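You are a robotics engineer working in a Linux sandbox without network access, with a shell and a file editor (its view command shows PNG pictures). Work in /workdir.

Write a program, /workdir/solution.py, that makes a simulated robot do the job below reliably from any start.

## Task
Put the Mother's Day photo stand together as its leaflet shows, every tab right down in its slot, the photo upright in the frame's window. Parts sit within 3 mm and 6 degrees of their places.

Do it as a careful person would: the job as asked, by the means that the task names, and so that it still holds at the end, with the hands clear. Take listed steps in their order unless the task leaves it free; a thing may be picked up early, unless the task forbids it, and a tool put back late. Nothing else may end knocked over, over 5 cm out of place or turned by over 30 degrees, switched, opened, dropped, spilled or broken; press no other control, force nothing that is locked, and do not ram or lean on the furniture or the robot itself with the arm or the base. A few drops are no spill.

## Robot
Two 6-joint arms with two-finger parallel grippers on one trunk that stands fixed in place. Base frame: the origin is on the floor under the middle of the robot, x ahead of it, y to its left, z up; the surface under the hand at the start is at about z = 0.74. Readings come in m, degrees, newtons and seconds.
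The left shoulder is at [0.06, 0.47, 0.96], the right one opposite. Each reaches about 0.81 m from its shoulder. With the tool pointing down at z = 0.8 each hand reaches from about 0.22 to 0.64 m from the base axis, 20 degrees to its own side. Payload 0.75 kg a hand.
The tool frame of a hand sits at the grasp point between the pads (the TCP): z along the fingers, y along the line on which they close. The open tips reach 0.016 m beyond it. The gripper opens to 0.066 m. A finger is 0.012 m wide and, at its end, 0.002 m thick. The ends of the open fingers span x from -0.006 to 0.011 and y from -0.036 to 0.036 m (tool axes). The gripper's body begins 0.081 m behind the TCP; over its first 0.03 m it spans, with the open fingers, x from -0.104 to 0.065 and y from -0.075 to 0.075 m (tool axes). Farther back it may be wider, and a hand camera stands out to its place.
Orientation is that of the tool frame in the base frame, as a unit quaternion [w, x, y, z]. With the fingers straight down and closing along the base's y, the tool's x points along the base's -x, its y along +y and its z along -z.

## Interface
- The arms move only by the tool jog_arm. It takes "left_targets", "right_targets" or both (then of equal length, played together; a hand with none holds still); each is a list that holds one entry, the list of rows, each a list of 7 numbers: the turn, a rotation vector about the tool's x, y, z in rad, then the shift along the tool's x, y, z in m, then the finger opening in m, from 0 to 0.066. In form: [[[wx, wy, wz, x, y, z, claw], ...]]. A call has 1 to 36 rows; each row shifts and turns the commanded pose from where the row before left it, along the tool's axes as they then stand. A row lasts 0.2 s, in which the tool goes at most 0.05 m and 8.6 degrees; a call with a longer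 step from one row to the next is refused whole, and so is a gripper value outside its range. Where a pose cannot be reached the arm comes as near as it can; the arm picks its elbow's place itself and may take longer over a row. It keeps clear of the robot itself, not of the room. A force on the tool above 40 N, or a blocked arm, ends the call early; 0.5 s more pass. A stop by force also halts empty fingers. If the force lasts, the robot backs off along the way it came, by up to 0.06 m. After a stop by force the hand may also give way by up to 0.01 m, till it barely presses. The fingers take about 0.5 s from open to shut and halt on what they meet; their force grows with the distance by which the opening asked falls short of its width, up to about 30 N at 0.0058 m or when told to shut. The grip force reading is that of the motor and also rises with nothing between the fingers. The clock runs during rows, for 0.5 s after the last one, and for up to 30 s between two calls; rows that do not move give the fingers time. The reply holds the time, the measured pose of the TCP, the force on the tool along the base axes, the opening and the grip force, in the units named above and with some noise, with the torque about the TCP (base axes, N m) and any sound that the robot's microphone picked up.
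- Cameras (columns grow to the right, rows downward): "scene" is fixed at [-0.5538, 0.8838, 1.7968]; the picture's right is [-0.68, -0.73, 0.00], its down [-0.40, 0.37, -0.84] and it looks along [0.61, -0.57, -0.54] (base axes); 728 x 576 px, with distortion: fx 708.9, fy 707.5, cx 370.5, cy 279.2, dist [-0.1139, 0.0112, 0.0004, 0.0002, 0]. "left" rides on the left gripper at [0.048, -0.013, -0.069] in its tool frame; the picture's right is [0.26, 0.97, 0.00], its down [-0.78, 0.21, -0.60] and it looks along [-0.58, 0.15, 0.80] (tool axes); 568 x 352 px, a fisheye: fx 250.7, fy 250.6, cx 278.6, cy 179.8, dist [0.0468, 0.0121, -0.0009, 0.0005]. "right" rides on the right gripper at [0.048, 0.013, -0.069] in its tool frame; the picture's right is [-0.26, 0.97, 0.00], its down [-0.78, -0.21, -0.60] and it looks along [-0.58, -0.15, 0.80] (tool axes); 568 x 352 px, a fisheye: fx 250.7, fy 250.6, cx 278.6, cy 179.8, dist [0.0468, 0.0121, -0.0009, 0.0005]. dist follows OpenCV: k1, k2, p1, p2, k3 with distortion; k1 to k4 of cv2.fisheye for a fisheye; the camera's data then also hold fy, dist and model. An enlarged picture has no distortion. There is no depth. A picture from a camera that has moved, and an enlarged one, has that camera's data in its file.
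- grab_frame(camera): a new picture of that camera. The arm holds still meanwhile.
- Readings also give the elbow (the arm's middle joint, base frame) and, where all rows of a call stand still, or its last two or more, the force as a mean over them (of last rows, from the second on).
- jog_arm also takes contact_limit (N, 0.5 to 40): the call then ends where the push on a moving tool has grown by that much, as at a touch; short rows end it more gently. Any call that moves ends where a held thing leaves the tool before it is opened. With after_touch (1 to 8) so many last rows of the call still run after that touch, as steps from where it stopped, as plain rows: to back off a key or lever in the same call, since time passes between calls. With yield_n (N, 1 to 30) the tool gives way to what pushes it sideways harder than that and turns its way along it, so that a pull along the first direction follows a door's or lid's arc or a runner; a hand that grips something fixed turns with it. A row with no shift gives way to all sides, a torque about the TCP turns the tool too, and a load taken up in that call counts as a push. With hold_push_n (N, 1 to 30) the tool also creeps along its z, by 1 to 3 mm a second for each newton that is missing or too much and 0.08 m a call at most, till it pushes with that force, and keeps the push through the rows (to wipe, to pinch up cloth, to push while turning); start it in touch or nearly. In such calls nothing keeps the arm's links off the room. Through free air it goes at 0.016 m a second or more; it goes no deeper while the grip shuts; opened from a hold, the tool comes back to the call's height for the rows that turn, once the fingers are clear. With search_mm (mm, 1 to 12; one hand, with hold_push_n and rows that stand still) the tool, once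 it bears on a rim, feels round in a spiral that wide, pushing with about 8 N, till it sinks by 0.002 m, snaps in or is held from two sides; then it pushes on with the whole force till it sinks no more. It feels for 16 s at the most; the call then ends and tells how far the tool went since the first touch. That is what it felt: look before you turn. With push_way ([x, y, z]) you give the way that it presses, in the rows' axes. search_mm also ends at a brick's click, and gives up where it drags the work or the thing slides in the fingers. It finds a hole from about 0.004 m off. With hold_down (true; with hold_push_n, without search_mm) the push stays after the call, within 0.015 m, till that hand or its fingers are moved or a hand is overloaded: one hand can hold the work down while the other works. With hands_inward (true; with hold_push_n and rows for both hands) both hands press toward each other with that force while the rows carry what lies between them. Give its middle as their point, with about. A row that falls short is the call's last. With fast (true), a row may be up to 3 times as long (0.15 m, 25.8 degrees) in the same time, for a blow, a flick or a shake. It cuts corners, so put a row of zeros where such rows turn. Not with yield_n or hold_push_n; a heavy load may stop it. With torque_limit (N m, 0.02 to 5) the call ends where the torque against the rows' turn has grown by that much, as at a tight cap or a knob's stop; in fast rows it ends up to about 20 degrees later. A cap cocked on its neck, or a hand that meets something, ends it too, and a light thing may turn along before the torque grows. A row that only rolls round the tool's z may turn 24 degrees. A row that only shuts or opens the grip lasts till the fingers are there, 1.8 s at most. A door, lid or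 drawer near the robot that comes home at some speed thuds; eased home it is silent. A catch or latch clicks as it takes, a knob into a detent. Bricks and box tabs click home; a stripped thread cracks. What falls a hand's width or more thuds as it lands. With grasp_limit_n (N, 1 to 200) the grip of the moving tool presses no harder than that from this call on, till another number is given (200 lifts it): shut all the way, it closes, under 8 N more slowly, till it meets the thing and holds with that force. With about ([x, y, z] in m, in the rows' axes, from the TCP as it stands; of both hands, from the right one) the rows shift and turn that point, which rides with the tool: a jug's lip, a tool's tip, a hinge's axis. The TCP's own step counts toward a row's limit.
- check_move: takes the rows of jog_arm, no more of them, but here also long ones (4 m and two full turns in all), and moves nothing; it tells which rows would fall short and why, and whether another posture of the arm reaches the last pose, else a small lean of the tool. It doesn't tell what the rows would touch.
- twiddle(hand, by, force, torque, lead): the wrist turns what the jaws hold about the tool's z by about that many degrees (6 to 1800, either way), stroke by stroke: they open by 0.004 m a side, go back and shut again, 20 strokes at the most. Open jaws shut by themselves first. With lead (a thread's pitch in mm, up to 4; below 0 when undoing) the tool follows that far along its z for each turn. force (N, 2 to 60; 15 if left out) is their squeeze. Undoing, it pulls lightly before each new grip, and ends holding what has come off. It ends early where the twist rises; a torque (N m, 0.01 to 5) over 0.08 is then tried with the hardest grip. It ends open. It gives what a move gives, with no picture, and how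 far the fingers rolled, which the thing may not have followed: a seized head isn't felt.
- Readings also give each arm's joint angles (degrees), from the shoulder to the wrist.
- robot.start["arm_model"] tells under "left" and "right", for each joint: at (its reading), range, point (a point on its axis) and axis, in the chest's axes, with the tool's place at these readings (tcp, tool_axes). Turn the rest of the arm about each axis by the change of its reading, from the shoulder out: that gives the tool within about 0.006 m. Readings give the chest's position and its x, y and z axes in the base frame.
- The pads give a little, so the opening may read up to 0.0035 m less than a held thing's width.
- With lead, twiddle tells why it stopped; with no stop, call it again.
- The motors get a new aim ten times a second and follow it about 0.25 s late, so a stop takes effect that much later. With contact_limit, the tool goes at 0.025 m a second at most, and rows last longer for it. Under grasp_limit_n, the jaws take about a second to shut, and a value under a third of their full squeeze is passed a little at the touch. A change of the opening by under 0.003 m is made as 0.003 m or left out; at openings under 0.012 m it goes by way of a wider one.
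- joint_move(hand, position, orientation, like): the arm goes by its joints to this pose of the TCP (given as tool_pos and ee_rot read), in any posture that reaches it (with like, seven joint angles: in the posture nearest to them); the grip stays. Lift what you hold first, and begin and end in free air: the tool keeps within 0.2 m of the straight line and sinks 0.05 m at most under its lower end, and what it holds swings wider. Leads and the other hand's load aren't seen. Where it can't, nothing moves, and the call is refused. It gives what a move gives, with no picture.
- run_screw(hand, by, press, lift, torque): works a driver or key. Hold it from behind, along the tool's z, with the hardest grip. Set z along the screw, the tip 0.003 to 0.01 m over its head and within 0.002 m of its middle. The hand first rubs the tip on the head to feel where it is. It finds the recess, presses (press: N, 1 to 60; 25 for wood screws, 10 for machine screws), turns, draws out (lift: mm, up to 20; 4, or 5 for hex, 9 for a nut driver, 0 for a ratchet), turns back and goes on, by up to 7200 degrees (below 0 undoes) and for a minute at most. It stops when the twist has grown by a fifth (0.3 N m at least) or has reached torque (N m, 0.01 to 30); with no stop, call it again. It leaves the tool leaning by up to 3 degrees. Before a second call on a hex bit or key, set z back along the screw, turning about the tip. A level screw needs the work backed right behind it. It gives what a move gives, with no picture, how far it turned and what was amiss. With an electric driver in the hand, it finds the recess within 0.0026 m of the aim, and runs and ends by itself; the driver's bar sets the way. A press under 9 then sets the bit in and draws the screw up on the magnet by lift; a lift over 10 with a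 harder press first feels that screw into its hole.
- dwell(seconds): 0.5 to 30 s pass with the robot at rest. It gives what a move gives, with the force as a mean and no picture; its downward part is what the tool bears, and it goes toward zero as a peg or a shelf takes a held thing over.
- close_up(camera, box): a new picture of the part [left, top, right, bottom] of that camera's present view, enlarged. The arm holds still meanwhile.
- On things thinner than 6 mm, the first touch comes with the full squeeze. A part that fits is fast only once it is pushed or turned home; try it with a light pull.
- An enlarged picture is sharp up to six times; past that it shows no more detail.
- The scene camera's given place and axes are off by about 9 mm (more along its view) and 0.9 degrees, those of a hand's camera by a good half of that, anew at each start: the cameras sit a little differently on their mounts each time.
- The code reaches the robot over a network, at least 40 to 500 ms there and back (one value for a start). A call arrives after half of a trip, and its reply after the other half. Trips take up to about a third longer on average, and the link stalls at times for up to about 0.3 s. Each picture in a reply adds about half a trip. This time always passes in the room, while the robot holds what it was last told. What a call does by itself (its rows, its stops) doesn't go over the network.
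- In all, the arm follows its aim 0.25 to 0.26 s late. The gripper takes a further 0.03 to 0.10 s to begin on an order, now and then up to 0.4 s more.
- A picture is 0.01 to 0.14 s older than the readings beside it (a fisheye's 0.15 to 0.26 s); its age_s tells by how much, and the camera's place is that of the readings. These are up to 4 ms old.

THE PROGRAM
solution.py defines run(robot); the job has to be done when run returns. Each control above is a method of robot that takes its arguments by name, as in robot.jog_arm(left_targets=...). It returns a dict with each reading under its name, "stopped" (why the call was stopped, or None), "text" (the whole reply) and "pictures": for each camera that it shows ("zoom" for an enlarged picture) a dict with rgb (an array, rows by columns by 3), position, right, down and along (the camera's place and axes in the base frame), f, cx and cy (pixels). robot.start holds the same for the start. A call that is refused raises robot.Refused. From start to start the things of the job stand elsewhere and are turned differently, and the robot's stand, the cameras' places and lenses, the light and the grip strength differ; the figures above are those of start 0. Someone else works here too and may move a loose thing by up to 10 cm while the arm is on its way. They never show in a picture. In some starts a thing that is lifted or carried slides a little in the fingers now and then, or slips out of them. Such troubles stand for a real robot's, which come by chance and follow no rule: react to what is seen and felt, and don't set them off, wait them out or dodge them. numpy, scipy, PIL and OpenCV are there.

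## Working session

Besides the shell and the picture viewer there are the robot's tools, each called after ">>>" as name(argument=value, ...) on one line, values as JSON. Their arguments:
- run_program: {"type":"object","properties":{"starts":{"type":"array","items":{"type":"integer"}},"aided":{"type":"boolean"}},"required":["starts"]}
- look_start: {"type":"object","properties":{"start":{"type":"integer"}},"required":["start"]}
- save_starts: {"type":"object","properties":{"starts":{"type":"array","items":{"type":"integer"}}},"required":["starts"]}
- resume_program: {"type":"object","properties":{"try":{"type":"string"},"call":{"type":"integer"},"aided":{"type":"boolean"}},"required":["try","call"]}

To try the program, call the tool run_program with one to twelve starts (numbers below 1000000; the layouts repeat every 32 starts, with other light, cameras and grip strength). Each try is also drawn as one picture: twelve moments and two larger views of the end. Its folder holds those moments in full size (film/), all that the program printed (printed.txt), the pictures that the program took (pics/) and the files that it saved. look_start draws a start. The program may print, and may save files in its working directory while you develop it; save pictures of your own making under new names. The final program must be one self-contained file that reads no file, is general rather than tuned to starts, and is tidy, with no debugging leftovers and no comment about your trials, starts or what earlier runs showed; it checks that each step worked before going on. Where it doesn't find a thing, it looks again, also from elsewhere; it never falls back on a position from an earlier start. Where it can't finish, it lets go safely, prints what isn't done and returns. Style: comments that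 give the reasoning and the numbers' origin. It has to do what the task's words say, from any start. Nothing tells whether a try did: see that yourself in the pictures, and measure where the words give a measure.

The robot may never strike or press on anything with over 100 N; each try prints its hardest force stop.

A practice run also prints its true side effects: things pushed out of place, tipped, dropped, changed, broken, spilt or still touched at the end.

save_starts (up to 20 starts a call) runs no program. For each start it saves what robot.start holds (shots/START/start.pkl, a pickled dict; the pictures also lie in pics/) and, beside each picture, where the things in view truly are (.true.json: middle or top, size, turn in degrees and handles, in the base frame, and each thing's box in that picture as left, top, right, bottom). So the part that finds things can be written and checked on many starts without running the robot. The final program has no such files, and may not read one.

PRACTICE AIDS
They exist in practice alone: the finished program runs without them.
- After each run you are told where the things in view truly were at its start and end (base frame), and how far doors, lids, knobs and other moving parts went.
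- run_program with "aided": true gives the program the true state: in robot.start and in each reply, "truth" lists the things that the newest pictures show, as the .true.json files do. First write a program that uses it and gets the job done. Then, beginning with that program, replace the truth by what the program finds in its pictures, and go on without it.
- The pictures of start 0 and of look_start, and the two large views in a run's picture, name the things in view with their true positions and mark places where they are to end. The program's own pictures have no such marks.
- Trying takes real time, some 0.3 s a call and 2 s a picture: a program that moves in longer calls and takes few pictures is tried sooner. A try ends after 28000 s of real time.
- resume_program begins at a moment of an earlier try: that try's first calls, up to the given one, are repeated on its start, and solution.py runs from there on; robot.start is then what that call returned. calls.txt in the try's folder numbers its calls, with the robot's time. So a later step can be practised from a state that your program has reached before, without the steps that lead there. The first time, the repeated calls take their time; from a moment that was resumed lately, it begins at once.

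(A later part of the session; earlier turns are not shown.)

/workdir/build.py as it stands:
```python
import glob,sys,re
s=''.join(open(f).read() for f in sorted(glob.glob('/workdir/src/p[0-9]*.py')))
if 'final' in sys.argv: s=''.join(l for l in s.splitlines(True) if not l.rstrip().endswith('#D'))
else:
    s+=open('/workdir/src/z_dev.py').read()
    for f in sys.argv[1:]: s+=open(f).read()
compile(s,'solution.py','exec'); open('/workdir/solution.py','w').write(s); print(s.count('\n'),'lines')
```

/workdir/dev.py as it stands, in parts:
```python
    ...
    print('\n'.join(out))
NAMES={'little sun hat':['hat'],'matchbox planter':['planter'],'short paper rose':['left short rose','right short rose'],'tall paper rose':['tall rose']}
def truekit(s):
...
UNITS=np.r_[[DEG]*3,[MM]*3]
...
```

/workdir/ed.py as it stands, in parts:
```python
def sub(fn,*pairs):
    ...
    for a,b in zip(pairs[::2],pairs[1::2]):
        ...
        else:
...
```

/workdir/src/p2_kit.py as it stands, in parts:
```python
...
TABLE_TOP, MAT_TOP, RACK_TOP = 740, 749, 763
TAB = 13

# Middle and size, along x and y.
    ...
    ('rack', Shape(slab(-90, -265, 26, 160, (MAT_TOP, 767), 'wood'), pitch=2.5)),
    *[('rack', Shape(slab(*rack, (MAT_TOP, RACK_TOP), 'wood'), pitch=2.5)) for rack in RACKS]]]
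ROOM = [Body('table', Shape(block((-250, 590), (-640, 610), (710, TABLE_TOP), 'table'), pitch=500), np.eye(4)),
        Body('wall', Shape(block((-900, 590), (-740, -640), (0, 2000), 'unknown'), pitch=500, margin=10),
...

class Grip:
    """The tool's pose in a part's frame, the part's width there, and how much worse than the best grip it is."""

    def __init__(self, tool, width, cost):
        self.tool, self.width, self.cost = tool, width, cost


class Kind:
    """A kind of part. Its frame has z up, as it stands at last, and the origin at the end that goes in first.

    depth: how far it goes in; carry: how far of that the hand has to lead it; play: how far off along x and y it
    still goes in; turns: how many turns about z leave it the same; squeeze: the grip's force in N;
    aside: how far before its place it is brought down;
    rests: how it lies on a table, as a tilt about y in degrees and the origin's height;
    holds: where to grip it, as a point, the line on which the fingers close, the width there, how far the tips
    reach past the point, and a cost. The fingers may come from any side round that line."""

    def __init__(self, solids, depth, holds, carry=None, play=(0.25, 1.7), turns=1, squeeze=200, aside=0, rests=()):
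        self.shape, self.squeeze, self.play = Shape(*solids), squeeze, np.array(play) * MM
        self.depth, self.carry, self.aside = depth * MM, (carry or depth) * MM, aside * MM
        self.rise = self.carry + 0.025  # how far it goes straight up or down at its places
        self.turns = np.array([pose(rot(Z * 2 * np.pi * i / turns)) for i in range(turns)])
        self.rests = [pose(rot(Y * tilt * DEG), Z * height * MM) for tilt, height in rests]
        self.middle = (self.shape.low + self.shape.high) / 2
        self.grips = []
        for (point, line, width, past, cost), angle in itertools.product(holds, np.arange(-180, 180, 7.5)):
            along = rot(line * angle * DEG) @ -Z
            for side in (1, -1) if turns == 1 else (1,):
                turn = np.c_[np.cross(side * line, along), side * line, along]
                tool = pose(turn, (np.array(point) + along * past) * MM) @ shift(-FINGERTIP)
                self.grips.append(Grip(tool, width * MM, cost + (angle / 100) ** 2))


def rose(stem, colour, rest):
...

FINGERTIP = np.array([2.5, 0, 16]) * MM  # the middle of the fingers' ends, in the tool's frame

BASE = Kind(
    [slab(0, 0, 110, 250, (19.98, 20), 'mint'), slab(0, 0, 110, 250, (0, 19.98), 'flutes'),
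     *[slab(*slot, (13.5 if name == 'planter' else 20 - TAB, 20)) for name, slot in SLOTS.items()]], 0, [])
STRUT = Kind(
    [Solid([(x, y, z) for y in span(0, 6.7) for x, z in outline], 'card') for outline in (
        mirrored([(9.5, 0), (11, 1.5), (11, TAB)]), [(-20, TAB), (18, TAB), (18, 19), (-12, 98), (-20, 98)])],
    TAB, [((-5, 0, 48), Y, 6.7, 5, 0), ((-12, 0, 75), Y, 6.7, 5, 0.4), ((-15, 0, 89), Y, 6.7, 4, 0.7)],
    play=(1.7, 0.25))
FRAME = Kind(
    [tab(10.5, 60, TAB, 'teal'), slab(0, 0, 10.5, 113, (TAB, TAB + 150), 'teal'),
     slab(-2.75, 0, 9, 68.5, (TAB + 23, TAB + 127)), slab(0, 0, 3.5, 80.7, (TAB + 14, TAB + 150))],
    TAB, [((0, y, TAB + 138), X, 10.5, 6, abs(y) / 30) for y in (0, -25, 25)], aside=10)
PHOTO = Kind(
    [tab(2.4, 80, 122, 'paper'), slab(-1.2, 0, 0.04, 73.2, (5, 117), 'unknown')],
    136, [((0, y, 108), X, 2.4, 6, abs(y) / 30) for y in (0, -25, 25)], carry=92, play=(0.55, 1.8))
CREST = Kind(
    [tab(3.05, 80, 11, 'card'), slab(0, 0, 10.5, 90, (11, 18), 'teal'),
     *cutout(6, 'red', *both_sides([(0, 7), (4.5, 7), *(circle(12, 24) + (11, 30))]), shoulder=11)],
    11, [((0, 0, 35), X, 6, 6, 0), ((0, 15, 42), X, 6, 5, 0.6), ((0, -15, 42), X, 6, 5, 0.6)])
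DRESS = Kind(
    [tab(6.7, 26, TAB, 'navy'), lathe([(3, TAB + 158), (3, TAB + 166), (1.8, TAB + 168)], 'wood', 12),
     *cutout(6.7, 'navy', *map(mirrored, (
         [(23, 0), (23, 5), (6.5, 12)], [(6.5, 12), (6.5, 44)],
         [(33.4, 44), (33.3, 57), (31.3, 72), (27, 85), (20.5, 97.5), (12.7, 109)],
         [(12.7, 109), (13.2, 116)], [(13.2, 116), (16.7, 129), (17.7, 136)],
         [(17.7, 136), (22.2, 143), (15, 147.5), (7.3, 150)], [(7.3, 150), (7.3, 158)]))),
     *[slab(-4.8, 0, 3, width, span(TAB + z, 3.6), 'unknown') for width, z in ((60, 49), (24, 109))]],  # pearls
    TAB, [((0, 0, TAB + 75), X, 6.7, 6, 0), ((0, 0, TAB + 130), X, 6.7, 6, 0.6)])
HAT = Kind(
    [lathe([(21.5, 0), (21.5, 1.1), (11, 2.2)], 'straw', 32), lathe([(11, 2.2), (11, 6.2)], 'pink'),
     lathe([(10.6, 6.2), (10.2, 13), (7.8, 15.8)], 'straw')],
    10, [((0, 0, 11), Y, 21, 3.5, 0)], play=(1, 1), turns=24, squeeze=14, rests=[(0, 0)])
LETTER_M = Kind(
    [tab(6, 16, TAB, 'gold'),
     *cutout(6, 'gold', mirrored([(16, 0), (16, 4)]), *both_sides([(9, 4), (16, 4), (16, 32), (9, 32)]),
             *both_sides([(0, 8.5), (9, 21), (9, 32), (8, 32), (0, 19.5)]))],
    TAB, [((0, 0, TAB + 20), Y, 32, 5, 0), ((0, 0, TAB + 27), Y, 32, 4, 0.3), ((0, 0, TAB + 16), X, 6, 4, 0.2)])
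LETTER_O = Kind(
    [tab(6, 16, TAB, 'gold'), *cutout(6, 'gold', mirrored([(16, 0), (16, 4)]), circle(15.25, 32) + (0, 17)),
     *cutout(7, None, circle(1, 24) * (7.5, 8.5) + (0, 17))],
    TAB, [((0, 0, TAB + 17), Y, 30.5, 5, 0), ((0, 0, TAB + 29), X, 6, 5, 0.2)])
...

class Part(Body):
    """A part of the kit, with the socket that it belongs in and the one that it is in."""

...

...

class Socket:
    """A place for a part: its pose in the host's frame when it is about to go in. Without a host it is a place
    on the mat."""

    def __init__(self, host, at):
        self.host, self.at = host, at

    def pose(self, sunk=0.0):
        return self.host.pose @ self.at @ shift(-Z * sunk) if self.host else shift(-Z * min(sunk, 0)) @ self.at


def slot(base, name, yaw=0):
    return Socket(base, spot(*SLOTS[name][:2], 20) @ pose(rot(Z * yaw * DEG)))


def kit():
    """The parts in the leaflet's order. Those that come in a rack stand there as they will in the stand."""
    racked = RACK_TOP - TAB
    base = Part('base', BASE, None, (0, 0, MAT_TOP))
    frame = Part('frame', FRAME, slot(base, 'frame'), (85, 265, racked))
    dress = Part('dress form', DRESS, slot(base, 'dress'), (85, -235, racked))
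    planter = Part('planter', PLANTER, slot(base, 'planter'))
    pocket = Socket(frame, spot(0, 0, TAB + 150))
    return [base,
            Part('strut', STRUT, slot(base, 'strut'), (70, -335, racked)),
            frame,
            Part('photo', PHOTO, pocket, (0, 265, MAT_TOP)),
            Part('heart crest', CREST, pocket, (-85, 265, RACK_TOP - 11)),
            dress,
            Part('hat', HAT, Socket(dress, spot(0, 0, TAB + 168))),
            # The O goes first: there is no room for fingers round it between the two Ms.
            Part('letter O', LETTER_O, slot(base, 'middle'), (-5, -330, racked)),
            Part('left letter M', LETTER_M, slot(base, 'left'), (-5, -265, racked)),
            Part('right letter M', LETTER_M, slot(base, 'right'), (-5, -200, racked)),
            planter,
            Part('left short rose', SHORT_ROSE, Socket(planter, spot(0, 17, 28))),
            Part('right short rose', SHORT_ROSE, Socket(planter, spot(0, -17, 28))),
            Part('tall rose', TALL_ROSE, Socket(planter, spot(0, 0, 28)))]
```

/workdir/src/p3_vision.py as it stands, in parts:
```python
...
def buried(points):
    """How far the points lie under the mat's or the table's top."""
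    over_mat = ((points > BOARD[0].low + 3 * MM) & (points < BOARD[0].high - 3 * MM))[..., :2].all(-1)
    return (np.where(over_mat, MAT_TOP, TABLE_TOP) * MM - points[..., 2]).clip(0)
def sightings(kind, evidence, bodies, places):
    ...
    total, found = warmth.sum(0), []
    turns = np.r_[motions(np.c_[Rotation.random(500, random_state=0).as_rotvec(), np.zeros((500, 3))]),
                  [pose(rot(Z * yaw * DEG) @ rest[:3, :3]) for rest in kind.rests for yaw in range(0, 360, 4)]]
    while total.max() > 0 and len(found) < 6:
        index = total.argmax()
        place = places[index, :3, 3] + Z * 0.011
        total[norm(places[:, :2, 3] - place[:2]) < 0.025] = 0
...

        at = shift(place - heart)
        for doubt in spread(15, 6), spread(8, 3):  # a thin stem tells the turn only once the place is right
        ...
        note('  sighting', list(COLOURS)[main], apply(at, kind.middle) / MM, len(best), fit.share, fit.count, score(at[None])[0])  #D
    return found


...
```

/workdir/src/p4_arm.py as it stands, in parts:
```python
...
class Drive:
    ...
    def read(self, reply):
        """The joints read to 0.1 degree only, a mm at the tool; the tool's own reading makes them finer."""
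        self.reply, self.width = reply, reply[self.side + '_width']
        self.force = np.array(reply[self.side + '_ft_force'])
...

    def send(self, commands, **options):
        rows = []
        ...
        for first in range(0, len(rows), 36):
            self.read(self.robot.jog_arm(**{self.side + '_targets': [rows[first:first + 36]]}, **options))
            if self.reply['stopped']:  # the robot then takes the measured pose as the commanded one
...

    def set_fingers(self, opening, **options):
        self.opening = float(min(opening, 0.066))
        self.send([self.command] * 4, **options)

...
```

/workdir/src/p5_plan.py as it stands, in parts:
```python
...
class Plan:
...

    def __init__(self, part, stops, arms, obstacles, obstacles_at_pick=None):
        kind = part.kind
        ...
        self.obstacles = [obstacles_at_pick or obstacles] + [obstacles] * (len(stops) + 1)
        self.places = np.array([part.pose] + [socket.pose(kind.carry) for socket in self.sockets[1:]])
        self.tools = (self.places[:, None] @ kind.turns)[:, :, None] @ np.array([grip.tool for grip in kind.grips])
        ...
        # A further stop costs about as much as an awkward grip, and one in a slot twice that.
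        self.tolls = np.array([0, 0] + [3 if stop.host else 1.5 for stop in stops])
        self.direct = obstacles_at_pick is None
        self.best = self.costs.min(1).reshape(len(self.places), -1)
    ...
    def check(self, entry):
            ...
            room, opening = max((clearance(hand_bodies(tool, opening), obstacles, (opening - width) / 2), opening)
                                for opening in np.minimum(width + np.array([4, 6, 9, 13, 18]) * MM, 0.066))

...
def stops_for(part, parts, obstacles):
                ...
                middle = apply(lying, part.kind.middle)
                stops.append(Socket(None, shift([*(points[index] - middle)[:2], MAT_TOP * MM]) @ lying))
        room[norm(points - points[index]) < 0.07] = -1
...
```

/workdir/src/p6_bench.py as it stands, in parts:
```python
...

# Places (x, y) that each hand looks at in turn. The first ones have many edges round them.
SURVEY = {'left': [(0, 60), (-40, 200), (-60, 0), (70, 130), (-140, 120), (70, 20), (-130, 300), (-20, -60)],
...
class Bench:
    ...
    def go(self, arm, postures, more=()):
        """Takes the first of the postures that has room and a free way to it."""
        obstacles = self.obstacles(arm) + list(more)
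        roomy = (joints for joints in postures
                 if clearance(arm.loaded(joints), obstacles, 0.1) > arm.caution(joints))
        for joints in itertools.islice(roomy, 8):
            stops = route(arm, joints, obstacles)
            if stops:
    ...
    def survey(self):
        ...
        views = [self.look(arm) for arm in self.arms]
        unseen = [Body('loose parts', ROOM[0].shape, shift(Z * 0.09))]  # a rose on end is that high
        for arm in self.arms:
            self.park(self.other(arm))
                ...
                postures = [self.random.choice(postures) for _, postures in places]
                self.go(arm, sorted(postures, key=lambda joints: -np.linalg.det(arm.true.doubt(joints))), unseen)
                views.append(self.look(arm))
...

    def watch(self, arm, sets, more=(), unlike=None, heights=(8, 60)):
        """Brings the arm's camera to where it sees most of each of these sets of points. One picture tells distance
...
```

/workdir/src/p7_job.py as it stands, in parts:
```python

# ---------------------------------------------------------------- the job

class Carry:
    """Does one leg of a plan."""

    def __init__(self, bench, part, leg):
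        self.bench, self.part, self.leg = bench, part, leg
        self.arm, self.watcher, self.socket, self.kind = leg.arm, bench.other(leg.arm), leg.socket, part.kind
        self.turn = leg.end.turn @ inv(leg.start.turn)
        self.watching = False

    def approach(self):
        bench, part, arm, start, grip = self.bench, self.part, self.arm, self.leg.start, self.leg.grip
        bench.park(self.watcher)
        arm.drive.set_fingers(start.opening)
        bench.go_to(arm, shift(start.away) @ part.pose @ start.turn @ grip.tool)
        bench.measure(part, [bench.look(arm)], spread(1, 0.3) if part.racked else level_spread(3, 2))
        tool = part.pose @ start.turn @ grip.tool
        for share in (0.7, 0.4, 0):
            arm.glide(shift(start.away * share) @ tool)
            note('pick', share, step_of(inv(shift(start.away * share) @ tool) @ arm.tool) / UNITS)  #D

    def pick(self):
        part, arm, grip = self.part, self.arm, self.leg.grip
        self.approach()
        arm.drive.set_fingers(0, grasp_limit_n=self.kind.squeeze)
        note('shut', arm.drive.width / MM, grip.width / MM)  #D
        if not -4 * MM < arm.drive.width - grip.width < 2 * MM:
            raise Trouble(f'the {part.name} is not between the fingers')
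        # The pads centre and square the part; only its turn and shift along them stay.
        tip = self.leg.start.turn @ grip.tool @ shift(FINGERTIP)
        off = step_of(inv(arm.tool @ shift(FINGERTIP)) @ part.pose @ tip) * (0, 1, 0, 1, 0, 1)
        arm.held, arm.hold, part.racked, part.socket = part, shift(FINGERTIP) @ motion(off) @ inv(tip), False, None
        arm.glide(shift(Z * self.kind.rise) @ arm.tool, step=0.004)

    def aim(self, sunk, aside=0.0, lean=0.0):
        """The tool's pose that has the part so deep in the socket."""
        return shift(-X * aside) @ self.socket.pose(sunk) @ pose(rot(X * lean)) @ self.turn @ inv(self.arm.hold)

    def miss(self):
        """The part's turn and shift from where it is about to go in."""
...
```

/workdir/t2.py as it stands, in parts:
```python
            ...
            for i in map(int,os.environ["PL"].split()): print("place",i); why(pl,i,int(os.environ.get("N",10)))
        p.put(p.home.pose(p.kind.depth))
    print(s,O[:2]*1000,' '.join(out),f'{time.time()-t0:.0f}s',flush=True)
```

View /workdir/view/a.png

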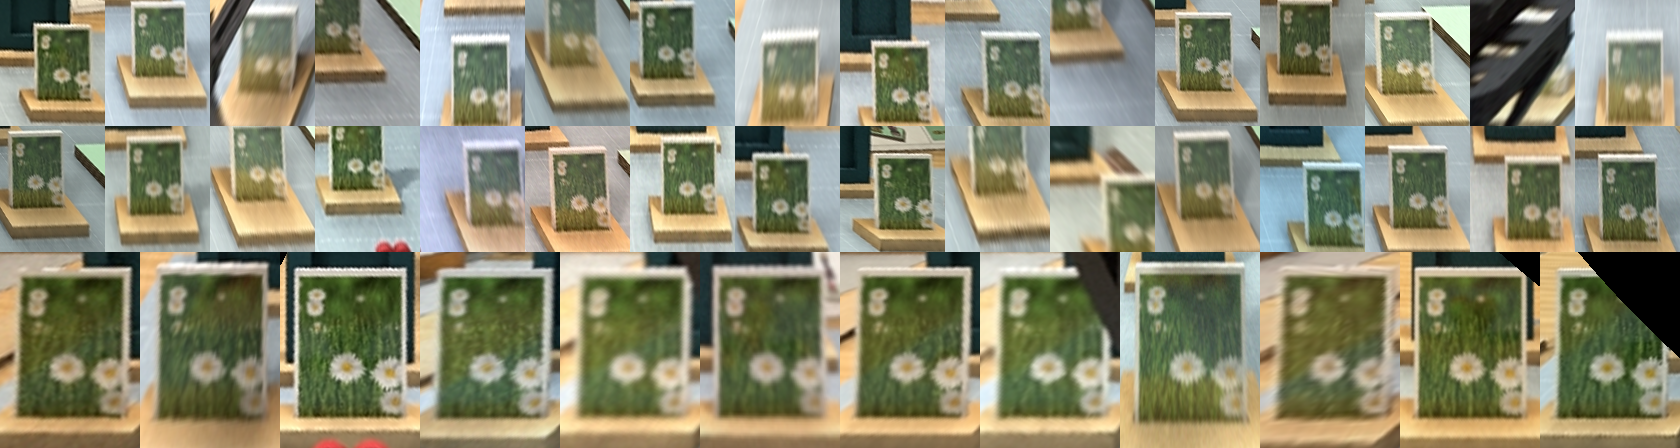

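```bash
cd /workdir && cp -r src /tmp/src_c4 && cat > a.py <<'E'
from ed import sub
sub('p2',('class Grip:','class Kind:'),'''class Grip:
    """The tool's pose in a part's frame, the part's width there, the opening to ask for, and how much worse than
    the best grip it is."""

    def __init__(self, tool, width, shut, cost):
        self.tool, self.width, self.shut, self.cost = tool, width, shut, cost


def grips(point, line, width, past, cost=0.0, shut=0.0):
    """The grips that close on a point along a line, the tips `past` mm beyond it, from all sides round that line."""
    found = []
    for angle, side in itertools.product(np.arange(-180, 180, 7.5), (1, -1)):
        along = rot(line * angle * DEG) @ unit(line * line[2] - Z)
        turn = np.c_[np.cross(side * line, along), side * line, along]
        tool = pose(turn, (np.array(point) + along * past) * MM) @ shift(-FINGERTIP)
        found.append(Grip(tool, width * MM, shut * MM, cost + (angle / 100) ** 2))
    return found


''',
('class Kind:','FINGERTIP = '),'''class Kind:
    """A kind of part. Its frame has z up, as it stands at last, and the origin at the end that goes in first.

    carry: how far in the hand has to lead it, if less than all the way; turns: how many turns about z leave it
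    the same; aside: how far before its place it is brought down; firm: whether flat faces square it in the pads;
    rests: how it lies on a table, as a turn in degrees and the origin's height."""

    def __init__(self, solids, holds=(), carry=TAB, turns=1, aside=0, firm=True, rests=()):
        self.shape, self.carry, self.aside, self.firm = Shape(*solids), carry * MM, aside * MM, firm
        self.rise = self.carry + 0.025  # how far it goes straight up or down at its places
        self.turns = np.array([pose(rot(Z * 2 * np.pi * i / turns)) for i in range(turns)])
        self.rests = [pose(rot(turn * DEG), Z * height * MM) for turn, height in rests]
        self.middle = (self.shape.low + self.shape.high) / 2
        self.grips = sum(holds, [])[::min(turns, 2)]  # half a turn of the part does for half a turn of the hand


def rose(stem, colour, rest):
    """The paper gives by 1 mm for each N and is spoilt at about 5 N, which a limit on the grip's force would pass
    at the touch. So the fingers are asked for an opening that makes 2 N."""
    return Kind([lathe([(1.1, 0), (2, 2), (2, stem)], 'green', 10), lathe([(2, stem), (9.5, stem + 4.5)], 'green'),
                 lathe([(8.7, stem + 4.5), (10, stem + 18)], colour)],
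                [grips((0, 0, stem + 11), Y, 19, 4, shut=14), grips((0, 0, stem - 9), Y, 4, 3, cost=4, shut=1.8)],
                carry=14, turns=24, firm=False, rests=[rest])


''',
('BASE = Kind(','class Part('),'''BASE = Kind(
    [slab(0, 0, 110, 250, (19.98, 20), 'mint'), slab(0, 0, 110, 250, (0, 19.98), 'flutes'),
     *[slab(*slot, (20 - (POCKET if name == 'planter' else TAB), 20)) for name, slot in SLOTS.items()]])
BASE_RIM = Kind(  # the strip in front of the planter's pocket
    [slab(-49.1, -87, 11.8, 54, (20 - POCKET, 20), 'mint')], [grips((-49.1, -87, 18), X, 11.8, 1)], carry=0)
STRUT = Kind(
    [Solid([(x, y, z) for y in span(0, 6.7) for x, z in outline], 'card') for outline in (
        mirrored([(9.5, 0), (11, 1.5), (11, TAB)]), [(-20, TAB), (18, TAB), (18, 19), (-12, 98), (-20, 98)])],
    [grips((-5, 0, 48), Y, 6.7, 5), grips((-12, 0, 75), Y, 6.7, 5, 0.4), grips((-15, 0, 89), Y, 6.7, 4, 0.7)])
FRAME = Kind(
    [tab(10.5, 60, TAB, 'teal'), slab(0, 0, 10.5, 113, (TAB, TAB + 150), 'teal'),
     slab(-2.75, 0, 9, 68.5, (TAB + 23, TAB + 127)), slab(0, 0, 3.5, 80.7, (TAB + 14, TAB + 150))],
    [grips((0, y, TAB + 138), X, 10.5, 6, abs(y) / 30) for y in (0, -25, 25)], aside=10)
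PHOTO = Kind(
    [tab(2.4, 80, 122, 'paper'), slab(-1.2, 0, 0.04, 73.2, (5, 117), 'unknown')],
    [grips((0, y, 108), X, 2.4, 6, abs(y) / 30) for y in (0, -25, 25)], carry=92)
CREST = Kind(
    [tab(3.05, 80, 11, 'card'), slab(0, 0, 10.5, 90, (11, 18), 'teal'),
     *cutout(6, 'red', *both_sides([(0, 7), (4.5, 7), *(circle(12, 24) + (11, 30))]), shoulder=11)],
    [grips((0, 0, 35), X, 6, 6), *[grips((0, y, 42), X, 6, 5, 0.6) for y in (15, -15)]], carry=11)
DRESS = Kind(
    [tab(6.7, 26, TAB, 'navy'), lathe([(3, TAB + 158), (3, TAB + 166), (1.8, TAB + 168)], 'wood', 12),
     *cutout(6.7, 'navy', *map(mirrored, (
         [(23, 0), (23, 5), (6.5, 12)], [(6.5, 12), (6.5, 44)],
         [(33.4, 44), (33.3, 57), (31.3, 72), (27, 85), (20.5, 97.5), (12.7, 109)],
         [(12.7, 109), (13.2, 116)], [(13.2, 116), (16.7, 129), (17.7, 136)],
         [(17.7, 136), (22.2, 143), (15, 147.5), (7.3, 150)], [(7.3, 150), (7.3, 158)]))),
     *[slab(-4.8, 0, 3, width, span(TAB + z, 3.6), 'unknown') for width, z in ((60, 49), (24, 109))]],  # pearls
    [grips((0, 0, TAB + 75), X, 6.7, 6), grips((0, 0, TAB + 130), X, 6.7, 6, 0.6)])
HAT = Kind(
    [lathe([(21.5, 0), (21.5, 1.1), (11, 2.2)], 'straw', 32), lathe([(11, 2.2), (11, 6.2)], 'pink'),
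     lathe([(10.6, 6.2), (10.2, 13), (7.8, 15.8)], 'straw')],
    [grips((0, 0, 11), Y, 21, 3.5, shut=16)], carry=10, turns=24, firm=False, rests=[(0 * Y, 0)])  # about 13 N
LETTER_M = Kind(
    [tab(6, 16, TAB, 'gold'),
     *cutout(6, 'gold', mirrored([(16, 0), (16, 4)]), *both_sides([(9, 4), (16, 4), (16, 32), (9, 32)]),
             *both_sides([(0, 8.5), (9, 21), (9, 32), (8, 32), (0, 19.5)]))],
    [grips((0, 0, TAB + 20), Y, 32, 5), grips((0, 0, TAB + 27), Y, 32, 4, 0.3), grips((0, 0, TAB + 16), X, 6, 4, 0.2)])
LETTER_O = Kind(
    [tab(6, 16, TAB, 'gold'), *cutout(6, 'gold', mirrored([(16, 0), (16, 4)]), circle(15.25, 32) + (0, 17)),
     *cutout(7, None, circle(1, 24) * (7.5, 8.5) + (0, 17))],
    [grips((0, 0, TAB + 17), Y, 30.5, 5), grips((0, 0, TAB + 29), X, 6, 5, 0.2)])
PLANTER = Kind(
    [slab(0, 0, 22.9, 52.9, (0, 1.5), 'box'), slab(0, 0, 24, 54, (1.5, 18), 'box'),
     slab(0, 0, 24, 54, (18, 23), 'pink'), slab(0, 0, 24, 54, (23, 27.98), 'box'),
     slab(0, 0, 24, 54, (27.98, 28), 'soil'), *[lathe([(2.3, 6), (2.3, 28)], None, 12, 0, y) for y in (-17, 0, 17)]],
    [grips((0, 0, 21), X, 24, 5, shut=19), grips((0, 0, 20), Y, 54, 5, 0.3, shut=49.5)],  # about 20 N
    carry=POCKET, turns=2, rests=[(0 * Y, 0), (90 * Y, 12)])
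SHORT_ROSE = rose(34, 'pink', (86 * Y, 6.5))
TALL_ROSE = rose(56, 'red', (83 * Y, 1.5))


''',
('class Part(',None),'''class Socket:
    """A place for a part: its pose in the host's frame when it is about to go in, and how far down it then goes."""

    def __init__(self, host, at, depth=0):
        self.host, self.at, self.depth = host, at, depth * MM

    def pose(self, sunk=0.0):
        return self.host.pose @ shift(-Z * min(sunk, self.depth)) @ self.at

    @property
    def seat(self):
        return self.pose(self.depth)


class Part(Body):
    """A part of the kit. `home` is the socket that it belongs in, `visited` are all that it may be in, and `socket`
    is the one that it has been seen in. Unless it is `known`, its pose means nothing."""

    def __init__(self, name, kind, home, start=None):
        super().__init__(name, kind.shape, start.seat if start else np.eye(4))
        self.kind, self.home, self.socket, self.known = kind, home, start, bool(start)
        self.visited = [socket for socket in (home, start) if socket]

    @property
    def middle(self):
        return apply(self.pose, self.kind.middle)

    def settle(self):
        """Notes which socket the part is in, by the task's own measure less a little for that of the cameras."""
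        offs = [(socket, inv(socket.seat) @ self.pose) for socket in self.visited if socket.depth]
        self.socket = next((socket for socket, off in offs
                            if norm(off[:3, 3]) < 2.5 * MM and off[2, 2] > np.cos(5.5 * DEG)), None)


def slot(base, name, yaw=0):
    return Socket(base, spot(*SLOTS[name][:2], 20) @ pose(rot(Z * yaw * DEG)), POCKET if name == 'planter' else TAB)


def rack(x, y, depth=TAB):
    return Socket(MAT, spot(x, y, RACK_TOP), depth)


def kit():
    """The parts in the leaflet's order. Those that come in a rack stand there as they will in the stand."""
    base = Part('base', BASE, None, Socket(MAT, spot(0, 0, MAT_TOP)))
    frame = Part('frame', FRAME, slot(base, 'frame'), rack(85, 265))
    dress = Part('dress form', DRESS, slot(base, 'dress'), rack(85, -235))
    planter = Part('planter', PLANTER, slot(base, 'planter'))
    return [base,
            Part('strut', STRUT, slot(base, 'strut'), rack(70, -335)),
            frame,
            Part('photo', PHOTO, Socket(frame, spot(0, 0, TAB + 150), 136), rack(0, 265, 14)),
            Part('heart crest', CREST, Socket(frame, spot(0, 0, TAB + 150), 11), rack(-85, 265, 11)),
            dress,
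            Part('hat', HAT, Socket(dress, spot(0, 0, TAB + 168), 10)),
            # The O goes first: there is no room for fingers round it between the two Ms.
            Part('letter O', LETTER_O, slot(base, 'middle'), rack(-5, -330)),
            Part('left letter M', LETTER_M, slot(base, 'left'), rack(-5, -265)),
            Part('right letter M', LETTER_M, slot(base, 'right'), rack(-5, -200)),
            planter,
            Part('first short rose', SHORT_ROSE, Socket(planter, spot(0, 17, 28), 22)),
            Part('second short rose', SHORT_ROSE, Socket(planter, spot(0, -17, 28), 22)),
            Part('tall rose', TALL_ROSE, Socket(planter, spot(0, 0, 28), 22))]
''',
'TAB = 13\n','TAB, POCKET = 13, 6.5  # the depth of the slots, and of the pocket for the planter\n',
"ROOM = [Body('table'","MAT = BOARD[0]\nROOM = [Body('table'",
"Shape(slab(*rack, (MAT_TOP, RACK_TOP), 'wood'), pitch=2.5)) for rack in RACKS","Shape(slab(*plan, (MAT_TOP, RACK_TOP), 'wood'), pitch=2.5)) for plan in RACKS",
"*[slab(*slot, (20 - (POCKET if name == 'planter' else TAB), 20)) for name, slot in","*[slab(*plan, (20 - (POCKET if name == 'planter' else TAB), 20)) for name, plan in")
sub('p3','BOARD[0]','MAT')
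sub('p5',("    def __init__(self, part, stops","        self.places ="),'''    def __init__(self, part, stops, arms, obstacles, later=None):
        """With the obstacles of a `later` time, the part goes to a stop now, and home then."""
        kind = part.kind
        self.kind, self.arms, self.sockets = kind, arms, [None, part.home, *stops]
        self.obstacles = [obstacles, later or obstacles] + [obstacles + (later or [])] * len(stops)
''','3 if stop.host else','3 if stop.depth else','obstacles_at_pick is None','not later','Socket(None,','Socket(MAT,','[4, 6, 9, 13, 18]','[4, 6, 9, 13]')
sub('p6',
'''        obstacles = self.obstacles(arm) + list(more)
        roomy = (joints for joints in postures
                 if clearance(arm.loaded(joints), obstacles, 0.1) > arm.caution(joints))
''','''        obstacles = self.obstacles(arm)
        roomy = (joints for joints in postures
                 if clearance(arm.loaded(joints), obstacles + list(more), 0.1) > arm.caution(joints))
        obstacles += [body for body in more if clearance(arm.loaded(arm.joints), [body]) > 0.01]
''','''a free way to it."""''','''a free way to it. `more` is space to keep out of, or to
        get out of."""''',
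'''        unseen = [Body('loose parts', ROOM[0].shape, shift(Z * 0.09))]  # a rose on end is that high
''','','''doubt(joints))), unseen)''','''doubt(joints))), UNSEEN)''',
'''# Places (x, y) that''','''UNSEEN = [Body('loose parts', ROOM[0].shape, shift(Z * 0.09))]  # a rose on end is that high

# Places (x, y) that''',
('    def watch(',None),'''    def watch(self, arm, sets, more, unlike=(), heights=(8, 60)):
        """Brings the arm's camera to where it sees most of each of these sets of points. One picture tells distance
        to a few mm only, so a further one should look across the lines of sight of the views that it is `unlike`."""
        target, bodies, rated = np.vstack(sets).mean(0), self.scenery() + self.other(arm).bodies(), []
        for place, postures in viewpoints(arm, target, (0.13, 0.36), heights, self.random, 200):
            merit = 3 * np.mean([np.sqrt(in_sight(place, points, bodies).mean()) for points in sets])
            merit -= 2 * norm(place - target)
            merit += 3 * min([0.75] + [norm(np.cross(unit(view.pose[:3, 3] - target), unit(place - target)))
                                       for view in unlike])
            rated += [(merit - 0.4 * sweep(joints, arm.joints), joints) for joints in postures]
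        self.go(arm, [joints for _, joints in sorted(rated, key=lambda pair: -pair[0])], more)

    def look_round(self, points, count=3):
        """Views of some points from several sides, by the nearer hand."""
        arm, views = min(self.arms, key=lambda arm: norm(arm.true.shoulder[:3, 3] - points.mean(0))), []
        self.park(self.other(arm))
        for _ in range(count):
            self.watch(arm, [points[::len(points) // 40 + 1]], UNSEEN, views, (15, 85))
            views.append(self.look(arm, np.r_[points, points.mean(0) + np.r_[np.eye(3), -np.eye(3)] * 0.045]))
        return views

    def fills_window(self, photo):
        """Down in its pocket the photo shows no edge. Its grass then fills the foot of the window, and has far less
        blue in it than the frame's back or the photo's white border."""
        points = apply(photo.pose, np.array([(-1.3, y, 14) for y in range(-4, 22, 2)]) * MM)
        view, = self.look_round(points, 1)
        picture = view.pictures[-1]
        tones = tone(picture.sample(picture.project(apply(inv(view.pose), points))[None]))[0] - picture.tint
        note('window', np.median(tones, 0))  #D
        return np.median(tones[:, 2]) < -0.2

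    def locate(self, part):
        """Makes sure of where a part is: it looks where the part should be, then round there, then everywhere."""
        if part.kind is PHOTO and norm(part.pose[:3, 3] - part.home.seat[:3, 3]) < 0.01 and self.fills_window(part):
            part.put(part.home.seat)
        elif part.known:
            views = self.look_round(apply(part.pose, part.shape.dots))
            self.measure(self.base, views, level_spread(1.5, 3))
            part.settle()
            if not (part.socket and self.measure(part, views, spread(2, 1.5))):
                # Roses creep, so loose neighbours are sought anew as well.
                loose = [part] + [other for other in self.parts[1:] if other is not part and other.known
                                  and not other.socket and norm(other.middle - part.middle) < 0.09]
                for each in loose:
                    each.known, each.socket = False, None
                self.find(loose, views)
                for other in loose[1:]:
                    other.known = True
        if not part.known:
            self.find([part], self.survey())
            raise Trouble(f"the {part.name} is {'elsewhere' if part.known else 'nowhere to be seen'}")
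        part.settle()
''')
open('src/p7_job.py','w').write('''

# ---------------------------------------------------------------- the job

class Carry:
    """Does one leg of a plan."""

    def __init__(self, bench, part, leg):
        self.bench, self.part, self.kind, self.leg = bench, part, part.kind, leg
        self.arm, self.watcher = leg.arm, bench.other(leg.arm)
        self.source = part.socket or Socket(MAT, part.pose)
        self.head_for(leg.socket, leg.end)

    def head_for(self, socket, station):
        self.socket, self.station, self.turn = socket, station, station.turn @ inv(self.leg.start.turn)
        self.depth, self.watching = min(self.kind.carry, socket.depth), False

    def do(self):
        self.approach()
        try:
            self.grasp()
            self.arm.glide(shift(Z * self.kind.rise) @ self.arm.tool, step=0.004)
            self.put()
        except Trouble as trouble:
            note('BACK OUT', trouble)  #D
            self.back_out()
            raise

    def approach(self):
        bench, part, arm, start = self.bench, self.part, self.arm, self.leg.start
        bench.park(self.watcher)
        arm.drive.set_fingers(start.opening)
        bench.go_to(arm, shift(start.away) @ part.pose @ start.turn @ self.leg.grip.tool)
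        seen = bench.measure(part, [bench.look(arm)], spread(1.5, 0.3) if part.socket else level_spread(3, 2))
        # From here the fingers hide much of it, so the doubt is acted on only once.
        part.doubted, part.socket = not (seen or part.doubted), None
        if part.doubted:
            raise Trouble(f'the {part.name} is not where it was')

    def grasp(self):
        part, arm, start, grip = self.part, self.arm, self.leg.start, self.leg.grip
        for share in (0.7, 0.4, 0):  # each stage teaches the drive its lags for the next
            arm.glide(shift(start.away * share) @ part.pose @ start.turn @ grip.tool)
        note('pick', step_of(inv(part.pose @ start.turn @ grip.tool) @ arm.tool) / UNITS)  #D
        arm.drive.set_fingers(grip.shut)
        note('shut', arm.drive.width / MM, grip.width / MM, arm.drive.squeeze)  #D
        if not self.holding():
            raise Trouble(f'the {part.name} is not between the fingers')
        # The pads centre and square the part; only its turn and shift along them stay.
        tip = start.turn @ grip.tool @ shift(FINGERTIP)
        off = step_of(inv(arm.tool @ shift(FINGERTIP)) @ part.pose @ tip) * (0, 1, 0, 1, 0, 1)
        arm.held, arm.hold = part, shift(FINGERTIP) @ motion(off) @ inv(tip)

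    def holding(self):
        """Empty fingers either meet, or get to the opening asked and then press on nothing."""
        drive, width = self.arm.drive, self.leg.grip.width
        return max(width - 6 * MM, 0.5 * MM) < drive.width < width + 2.5 * MM and drive.squeeze > 1.2

    def aim(self, sunk, aside=0.0, lean=0.0):
        """The tool's pose that has the part so deep in the socket."""
        return shift(-X * aside) @ self.socket.pose(sunk) @ pose(rot(X * lean)) @ self.turn @ inv(self.arm.hold)

    def miss(self):
        """The part's turn and shift from where it is about to go in."""
        if self.arm.held:
            self.part.put(self.arm.tool @ self.arm.hold)
        return step_of(inv(self.socket.pose()) @ self.part.pose @ inv(self.turn))

    def sunk(self):
        return -self.miss()[5]

    def views(self, count):
        """The watcher's views of the part's lower end and of the socket, each from another side."""
        bench, part, arm, mouth, views = self.bench, self.part, self.arm, self.socket.pose(), []
        self.miss()
        end = part.shape.dots[part.shape.dots[:, 2] < 0.012]
        end = end[::len(end) // 20 + 1]
        shown = np.r_[apply(part.pose, part.shape.corners.clip(None, (1, 1, 0.075))),
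                      mouth[:3, 3] + np.r_[np.eye(3), -np.eye(3)] * 0.025]
        for _ in range(count):
            if views or not self.watching:
                last = self.aim(self.depth)
                ahead = [body for tool in (shift(self.station.away) @ last, last) for body in arm.bodies(arm.reach(tool))]
                bench.watch(self.watcher, [apply(part.pose, end), apply(mouth, end * (1, 1, 0))], ahead, views)
                self.watching = True
            views.append(bench.look(self.watcher, shown))
        note('views', *[((view.pose - mouth)[:3, 3] / MM).round() for view in views])  #D
        return views

    def sight(self, count):
        """Measures the part against what it goes into, and tells whether both were seen."""
        bench, part, arm, host = self.bench, self.part, self.arm, self.socket.host
        views = self.views(count)
        close = [View(view.pictures[1:], view.pose, view.robot_parts) for view in views]
        seen = host is MAT or bench.measure(bench.base, views, level_spread(1.5, 3))
        if host not in (MAT, bench.base):
            seen = bench.measure(host, views, spread(1, 0.4))
        for view in close:  # makes each close-up true right at the socket
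            bench.find_camera(view, BOARD if host is MAT else [host], spread(0.03, 0.3))
        if arm.held:
            sway = 0.5 if self.kind.firm else 1.5
            seen &= any(bench.measure(part, close, spread(np.array([sway, 3, sway]), np.array([2, 0.7, 2])) * wider,
                                      arm.tool @ shift(FINGERTIP)) for wider in (1, 8))
            arm.hold = inv(arm.tool) @ part.pose
        else:
            seen &= bench.measure(part, close, spread(1.5, np.array([0.4, 0.4, 2])))
        note('seen', seen, self.miss() / UNITS)  #D
        return seen

    def sink(self, depth, stride=0.0035):
        """Lowers the part stride by stride, as long as it follows. The soft joints then press with no more than
        1 to 2 N for each mm of the stride."""
        while (sunk := self.sunk()) < depth:
            # Pushing it sideways would only drag the base.
            by = self.socket.pose()[:3, :3] @ [*self.miss()[3:5], -min(sunk + stride, depth + 0.004)]
            aim = shift(by) @ self.aim(0)
            self.arm.glide(aim, step=max(stride / 12, 0.0015), touching=True)
            note('  sink', self.miss() / UNITS, self.arm.drive.force)  #D
            if self.sunk() < sunk + MM and self.kind is PLANTER:
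                # Its foot is a step narrower; rubbed round, it drops off that step.
                rounds = [shift([*way, 0]) @ aim for radius in (1, 2) for way in circle(radius * MM, 7)]
                self.arm.drive.follow(self.arm.reach(np.array(rounds + [aim])), None)
                note('  rub', self.miss() / UNITS, self.arm.drive.force)  #D
            if self.sunk() < sunk + MM:
                return False
        return True

    def peck(self):
        """Tries the socket once. The hand lands some 0.6 mm off, anew each time, and a slot has 0.2 mm of play, so
        this takes a few goes."""
        # A wide tab goes in by one corner first, which then turns the rest into line.
        arm, lean = self.arm, 1.2 * DEG * (self.kind in (FRAME, PHOTO, CREST))
        arm.glide(self.aim(-0.004, lean=lean), step=0.002)
        near = self.miss()  #D
        arm.glide(self.aim(0.003, lean=lean), step=0.0015, touching=True)
        note('near', near[3:] / MM, 'peck', self.miss() / UNITS, arm.drive.force)  #D
        inside = self.sunk() > 0.5 * MM and self.sink(0.004)
        if inside and not self.kind.firm:  # it may have given way in the fingers instead
            inside = self.sight(1) and self.sunk() > 0.002 and norm(self.miss()[3:5]) < 0.003
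        if not inside:
            arm.glide(shift(Z * (0.004 + max(self.sunk(), 0))) @ arm.tool, self.aim(-0.010), step=0.004)
        return inside

    def put(self):
        part, arm = self.part, self.arm
        self.bench.go_to(arm, self.aim(-0.025, 2 * self.kind.aside))
        arm.glide(self.aim(-0.012, self.kind.aside / 2), step=0.004)
        if self.depth:
            self.insert()
        else:
            arm.glide(self.aim(-0.004), step=0.002)
            arm.glide(self.aim(0), step=0.002, touching=True)
        self.release()
        part.put(self.socket.seat @ self.turn)
        part.visited.append(self.socket)
        if self.depth and self.sight(1):
            part.settle()

    def insert(self):
        for attempt in range(20):
            if not self.holding():
                raise Trouble(f'the {self.part.name} has left the fingers')
            if (attempt % 2 == 0 or not self.kind.firm) and not any(self.sight(2) for _ in range(3)):
                raise Trouble(f'the {self.part.name} or its place is not to be seen')
            if self.peck():
                self.sink(self.depth - MM, 0.1)
                note('IN', self.part.name, attempt + 1)  #D
                return
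        raise Trouble(f'the {self.part.name} does not go in')

    def release(self):
        arm = self.arm
        arm.drive.relax()
        arm.drive.set_fingers(self.station.opening)
        arm.held = None
        arm.glide(shift(self.station.away) @ arm.tool, step=0.004)

    def back_out(self):
        """After trouble: puts the part back if it is still in the fingers, and gets the open hand clear."""
        arm = self.arm
        if arm.held and self.holding():
            if norm(self.miss()[3:5]) < 0.03 and self.sunk() > -0.02:
                arm.glide(shift(Z * (0.025 + self.sunk())) @ arm.tool, step=0.004)
            self.head_for(self.source, self.leg.start)
            self.put()
        else:
            self.miss()
            self.station = self.leg.start
            self.release()


class Job(Bench):

    def plan(self, part):
        obstacles = self.things(part)
        plan = Plan(part, stops_for(part, self.parts, obstacles), self.arms, obstacles)
        note('PLAN', part.name, plan.cost, [(leg.arm.side, leg.grip.width, leg.grip.tool[:3, 2]) for leg in plan.legs])  #D
        return plan

    def plan_ahead(self, part):
        """A plan that first sets a part aside, if the stand will be much in its way when its turn comes."""
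        turn, twins = self.parts.index(part), kit()
        for index, (twin, real) in enumerate(zip(twins, self.parts)):
            twin.put(twin.home.seat if 0 < index < turn else real.pose)
            twin.known = index != turn and (real.known or index < turn)
        now, later = self.things(part), BOARD + self.room + [twin for twin in twins if twin.known]
        stops = stops_for(part, twins, now + later)
        waiting = Plan(twins[turn], stops, self.arms, later).cost
        if waiting > 3:
            plan = Plan(twins[turn], stops, self.arms, now, later)
            note('AHEAD', part.name, waiting, plan.cost)  #D
            if plan.cost + 0.5 < waiting:
                return plan
        return None

    def set_aside(self, part):
        for _ in range(4):
            try:
                if self.plan_ahead(part):
                    self.locate(part)
                plan = self.plan_ahead(part)
                if plan:
                    Carry(self, part, plan.legs[0]).do()
                return
            except Trouble as trouble:
                note('TROUBLE', trouble)  #D
                continue

    def draw_base(self):
        """Slides the base 3 cm toward the right shoulder, by the rim of the planter's pocket."""
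        base, arm = self.base, self.arms[1]
        others = [body for body in self.things(base) if body.high[2] > (MAT_TOP + 1) * MM]
        toward = unit((arm.true.shoulder[:3, 3] - base.middle) * (1, 1, 0)) * 0.03
        by = max((shift(rot(Z * angle * DEG) @ toward) for angle in (0, -20, 20, 40)),
                 key=lambda by: clearance([Body('base', base.shape, by @ base.pose)], others))
        rim = Part('rim', BASE_RIM, Socket(MAT, by @ base.pose), Socket(MAT, base.pose))
        floor = Body('floor', base.shape, shift(-Z * POCKET * MM) @ base.pose)
        for leg in Plan(rim, [], [arm], others + [floor]).legs:
            carry = Carry(self, base, leg)
            base.socket, base.doubted = None, True
            carry.approach()
            try:
                carry.grasp()
                arm.glide(by @ arm.tool, step=0.003, touching=True)
                self.move(base, by)
            finally:
                carry.release()
                self.measure(base, self.look_round(apply(base.pose, base.shape.dots), 2), level_spread(5, 8))

    def mount(self, part):
        """Brings a part home, leg by leg, and tells what kept it from that, if anything did."""
        trouble = None
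        for _ in range(12):
            try:
                if not part.socket:
                    self.locate(part)
                if part.socket is part.home:
                    return None
                legs = self.plan(part).legs
                if not legs:
                    raise Trouble('no grip was found that brings it to its place')
                Carry(self, part, legs[0]).do()
            except Trouble as latest:
                trouble = latest
                note('TROUBLE', trouble)  #D
        return trouble or 'it does not sit right down'


def run(robot):
    job = Job(robot)
    job.find_room()
    job.find([part for part in job.parts if not part.known], job.survey())
    if not job.plan(job.parts[1]).legs:
        job.draw_base()
    for index, part in enumerate(job.parts[1:], 1):
        checkpoint(job)  #D
        for later in job.parts[index + 1:]:
            if later.known and not later.socket:
                job.set_aside(later)
        job.mount(part)
''')
sub('p2',"self.visited = [socket for socket in (home, start) if socket]","self.visited, self.doubted = [socket for socket in (home, start) if socket], False")
sub('p4',"self.reply, self.width = reply, reply[self.side + '_width']","self.reply, self.width, self.squeeze = reply, reply[self.side + '_width'], reply[self.side + '_grip_force']",
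"    def set_fingers(self, opening, **options):","    def set_fingers(self, opening):","self.send([self.command] * 4, **options)","self.send([self.command] * 4)","def send(self, commands, **options)","def send(self, commands)","36]]}, **options))","36]]}))")
sub('p3',('        at = shift(place - heart)','    return found\n'),'''        for turns in choices:
            at = shift(place) @ turns[0] @ shift(-heart)
            for doubt in spread(15, 6), spread(8, 3):  # a thin stem tells the turn only once the place is right
                at = climb(score, np.r_[[at], shift(apply(at, heart)) @ turns @ shift(-heart)], heart, doubt)
            for doubt in spread(6, 2), spread(3, 1):
                fit = Fit([seen.view for seen in best], [Body('part', kind.shape, at)], bodies, at @ shift(heart),
                          doubt, 3)
                at = fit.moved @ at
            if buried(apply(at, kind.shape.corners)).max() < 4 * MM:
                found.append(((fit.found / (fit.count + 20) - 0.45) * max(score(at[None])[0] + 0.3, 0), at))
            note('  sighting', list(COLOURS)[main], apply(at, kind.middle) / MM, len(best), fit.share, fit.count, score(at[None])[0])  #D
''',
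('    turns = np.r_[motions(np.c_[Rotation.random','    while total.max()'),'''    # It may lie as it does on a level top, or lean on something in any way.
    choices = (np.array([pose(rot(Z * yaw * DEG) @ rest[:3, :3]) for rest in kind.rests for yaw in range(0, 360, 4)]),
               motions(np.c_[Rotation.random(500, random_state=0).as_rotvec(), np.zeros((500, 3))]))
''',
'''    while total.max() > 0 and len(found) < 6:
        index = total.argmax()
''','''    for _ in range(6):
        index = total.argmax()
        if total[index] <= 0:
            break
''')
E
python3 a.py && cat > src/x3.py <<'E'

def _run(robot):
    job = Job(robot); job.find_room(); loose = [p for p in job.parts if not p.known]
    job.find(loose, job.survey()); checkpoint(job)
    if not job.plan(job.parts[1]).legs: job.draw_base(); job.plan(job.parts[1])
    for part in loose[1:]:
        note('DONE', part.name, job.mount(part)); checkpoint(job)
        if len(LOG) > 450: break
E
python3 build.py src/x3.py; sed -i "s/'left short rose','right short rose'/'first short rose','second short rose'/" dev.py t2.py; sed -i 's/p.put(p.home.pose(p.kind.depth))/p.put(p.home.seat)/' t2.py
OMP_NUM_THREADS=1 python3 t5.py 19.3 19.9 19.17 > /tmp/a.txt & OMP_NUM_THREADS=1 python3 t5.py 19.23 19.26 19.27 > /tmp/b.txt; wait; cat /tmp/a.txt /tmp/b.txt; python3 t2.py 0 8 9 2
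```

```text
1936 lines
19.3 hat 0.5 t18/20 | plant 0.6 t90/90 | first 1.3 t86/86 | secon 0.9 t86/86 | tall  0.9 t82/83 36s
19.9 hat 0.6 t1/0 | plant 0.5 t0/0 | first 1.4 t86/86 | secon 1.0 t153/152 | tall  0.9 t83/83 35s
19.17 hat 0.5 t1/0 | plant 0.6 t14/13 | first 1.6 t88/86 | secon 1.0 t85/86 | tall  0.5 t83/83 30s
19.23 hat 0.8 t0/0 | plant 0.5 t1/0 | first 1.9 t86/86 | secon 1.1 t111/106 | tall  0.6 t90/91 30s
19.26 hat 0.8 t1/0 | plant 1.0 t1/0 | first 1.6 t88/86 | secon 1.1 t86/86 | tall  1.5 t73/73 30s
19.27 hat 0.4 t1/0 | plant 1.0 t88/90 | first 1.5 t85/86 | second short rose MISSING | tall  1.2 t83/83 28s
0 [502.  -6.] str:r60/7(2.5) fra:l45/10(0.6) pho:l45/2(0.5) cre:l45/6(0.5) for:r45/7(1.1) hat:r38/21(0.4) O:r45/30(1.4) M:r23/32>l23/32(7.2) M:r23/32(1.9) pla:r45/24(0.4) ros:r34/19>l60/19(4.8) ros:r75/19(0.9) ros:r38/19(0.6) 2s
8 [502.  -6.] str:r60/7(2.5) fra:l45/10(0.6) pho:l45/2(0.5) cre:l45/6(0.5) for:r45/7(1.1) hat:r30/21(0.4) O:r45/30(1.4) M:r23/32>l23/32(7.2) M:r23/32(1.9) pla:r30/24(0.4) ros:l68/19(1.0) ros:r30/19(0.5) ros:(inf) 2s
9 [552.  -6.] str:(inf) fra:l60/10(1.2) pho:l68/2(0.8) cre:l53/6(0.7) for:r60/7(1.9) hat:r38/21(0.5) O:r53/30>l45/30(4.8) M:r45/32>l30/32(8.8) M:r45/32(2.7) pla:r30/24(0.5) ros:r49/19>r68/19(6.3) ros:r30/19(0.6) ros:r83/19(1.7) 2s
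2 [502.  -6.] str:r60/7(2.5) fra:l45/10(0.6) pho:l45/2(0.5) cre:l45/6(0.5) for:r45/7(1.1) hat:r30/21(0.4) O:r45/30(1.4) M:r23/32>l23/32(7.2) M:r23/32(1.9) pla:r53/24(1.3) ros:r11/4>r38/19(7.2) ros:r68/19(1.4) ros:l45/19(1.0) 3s
```

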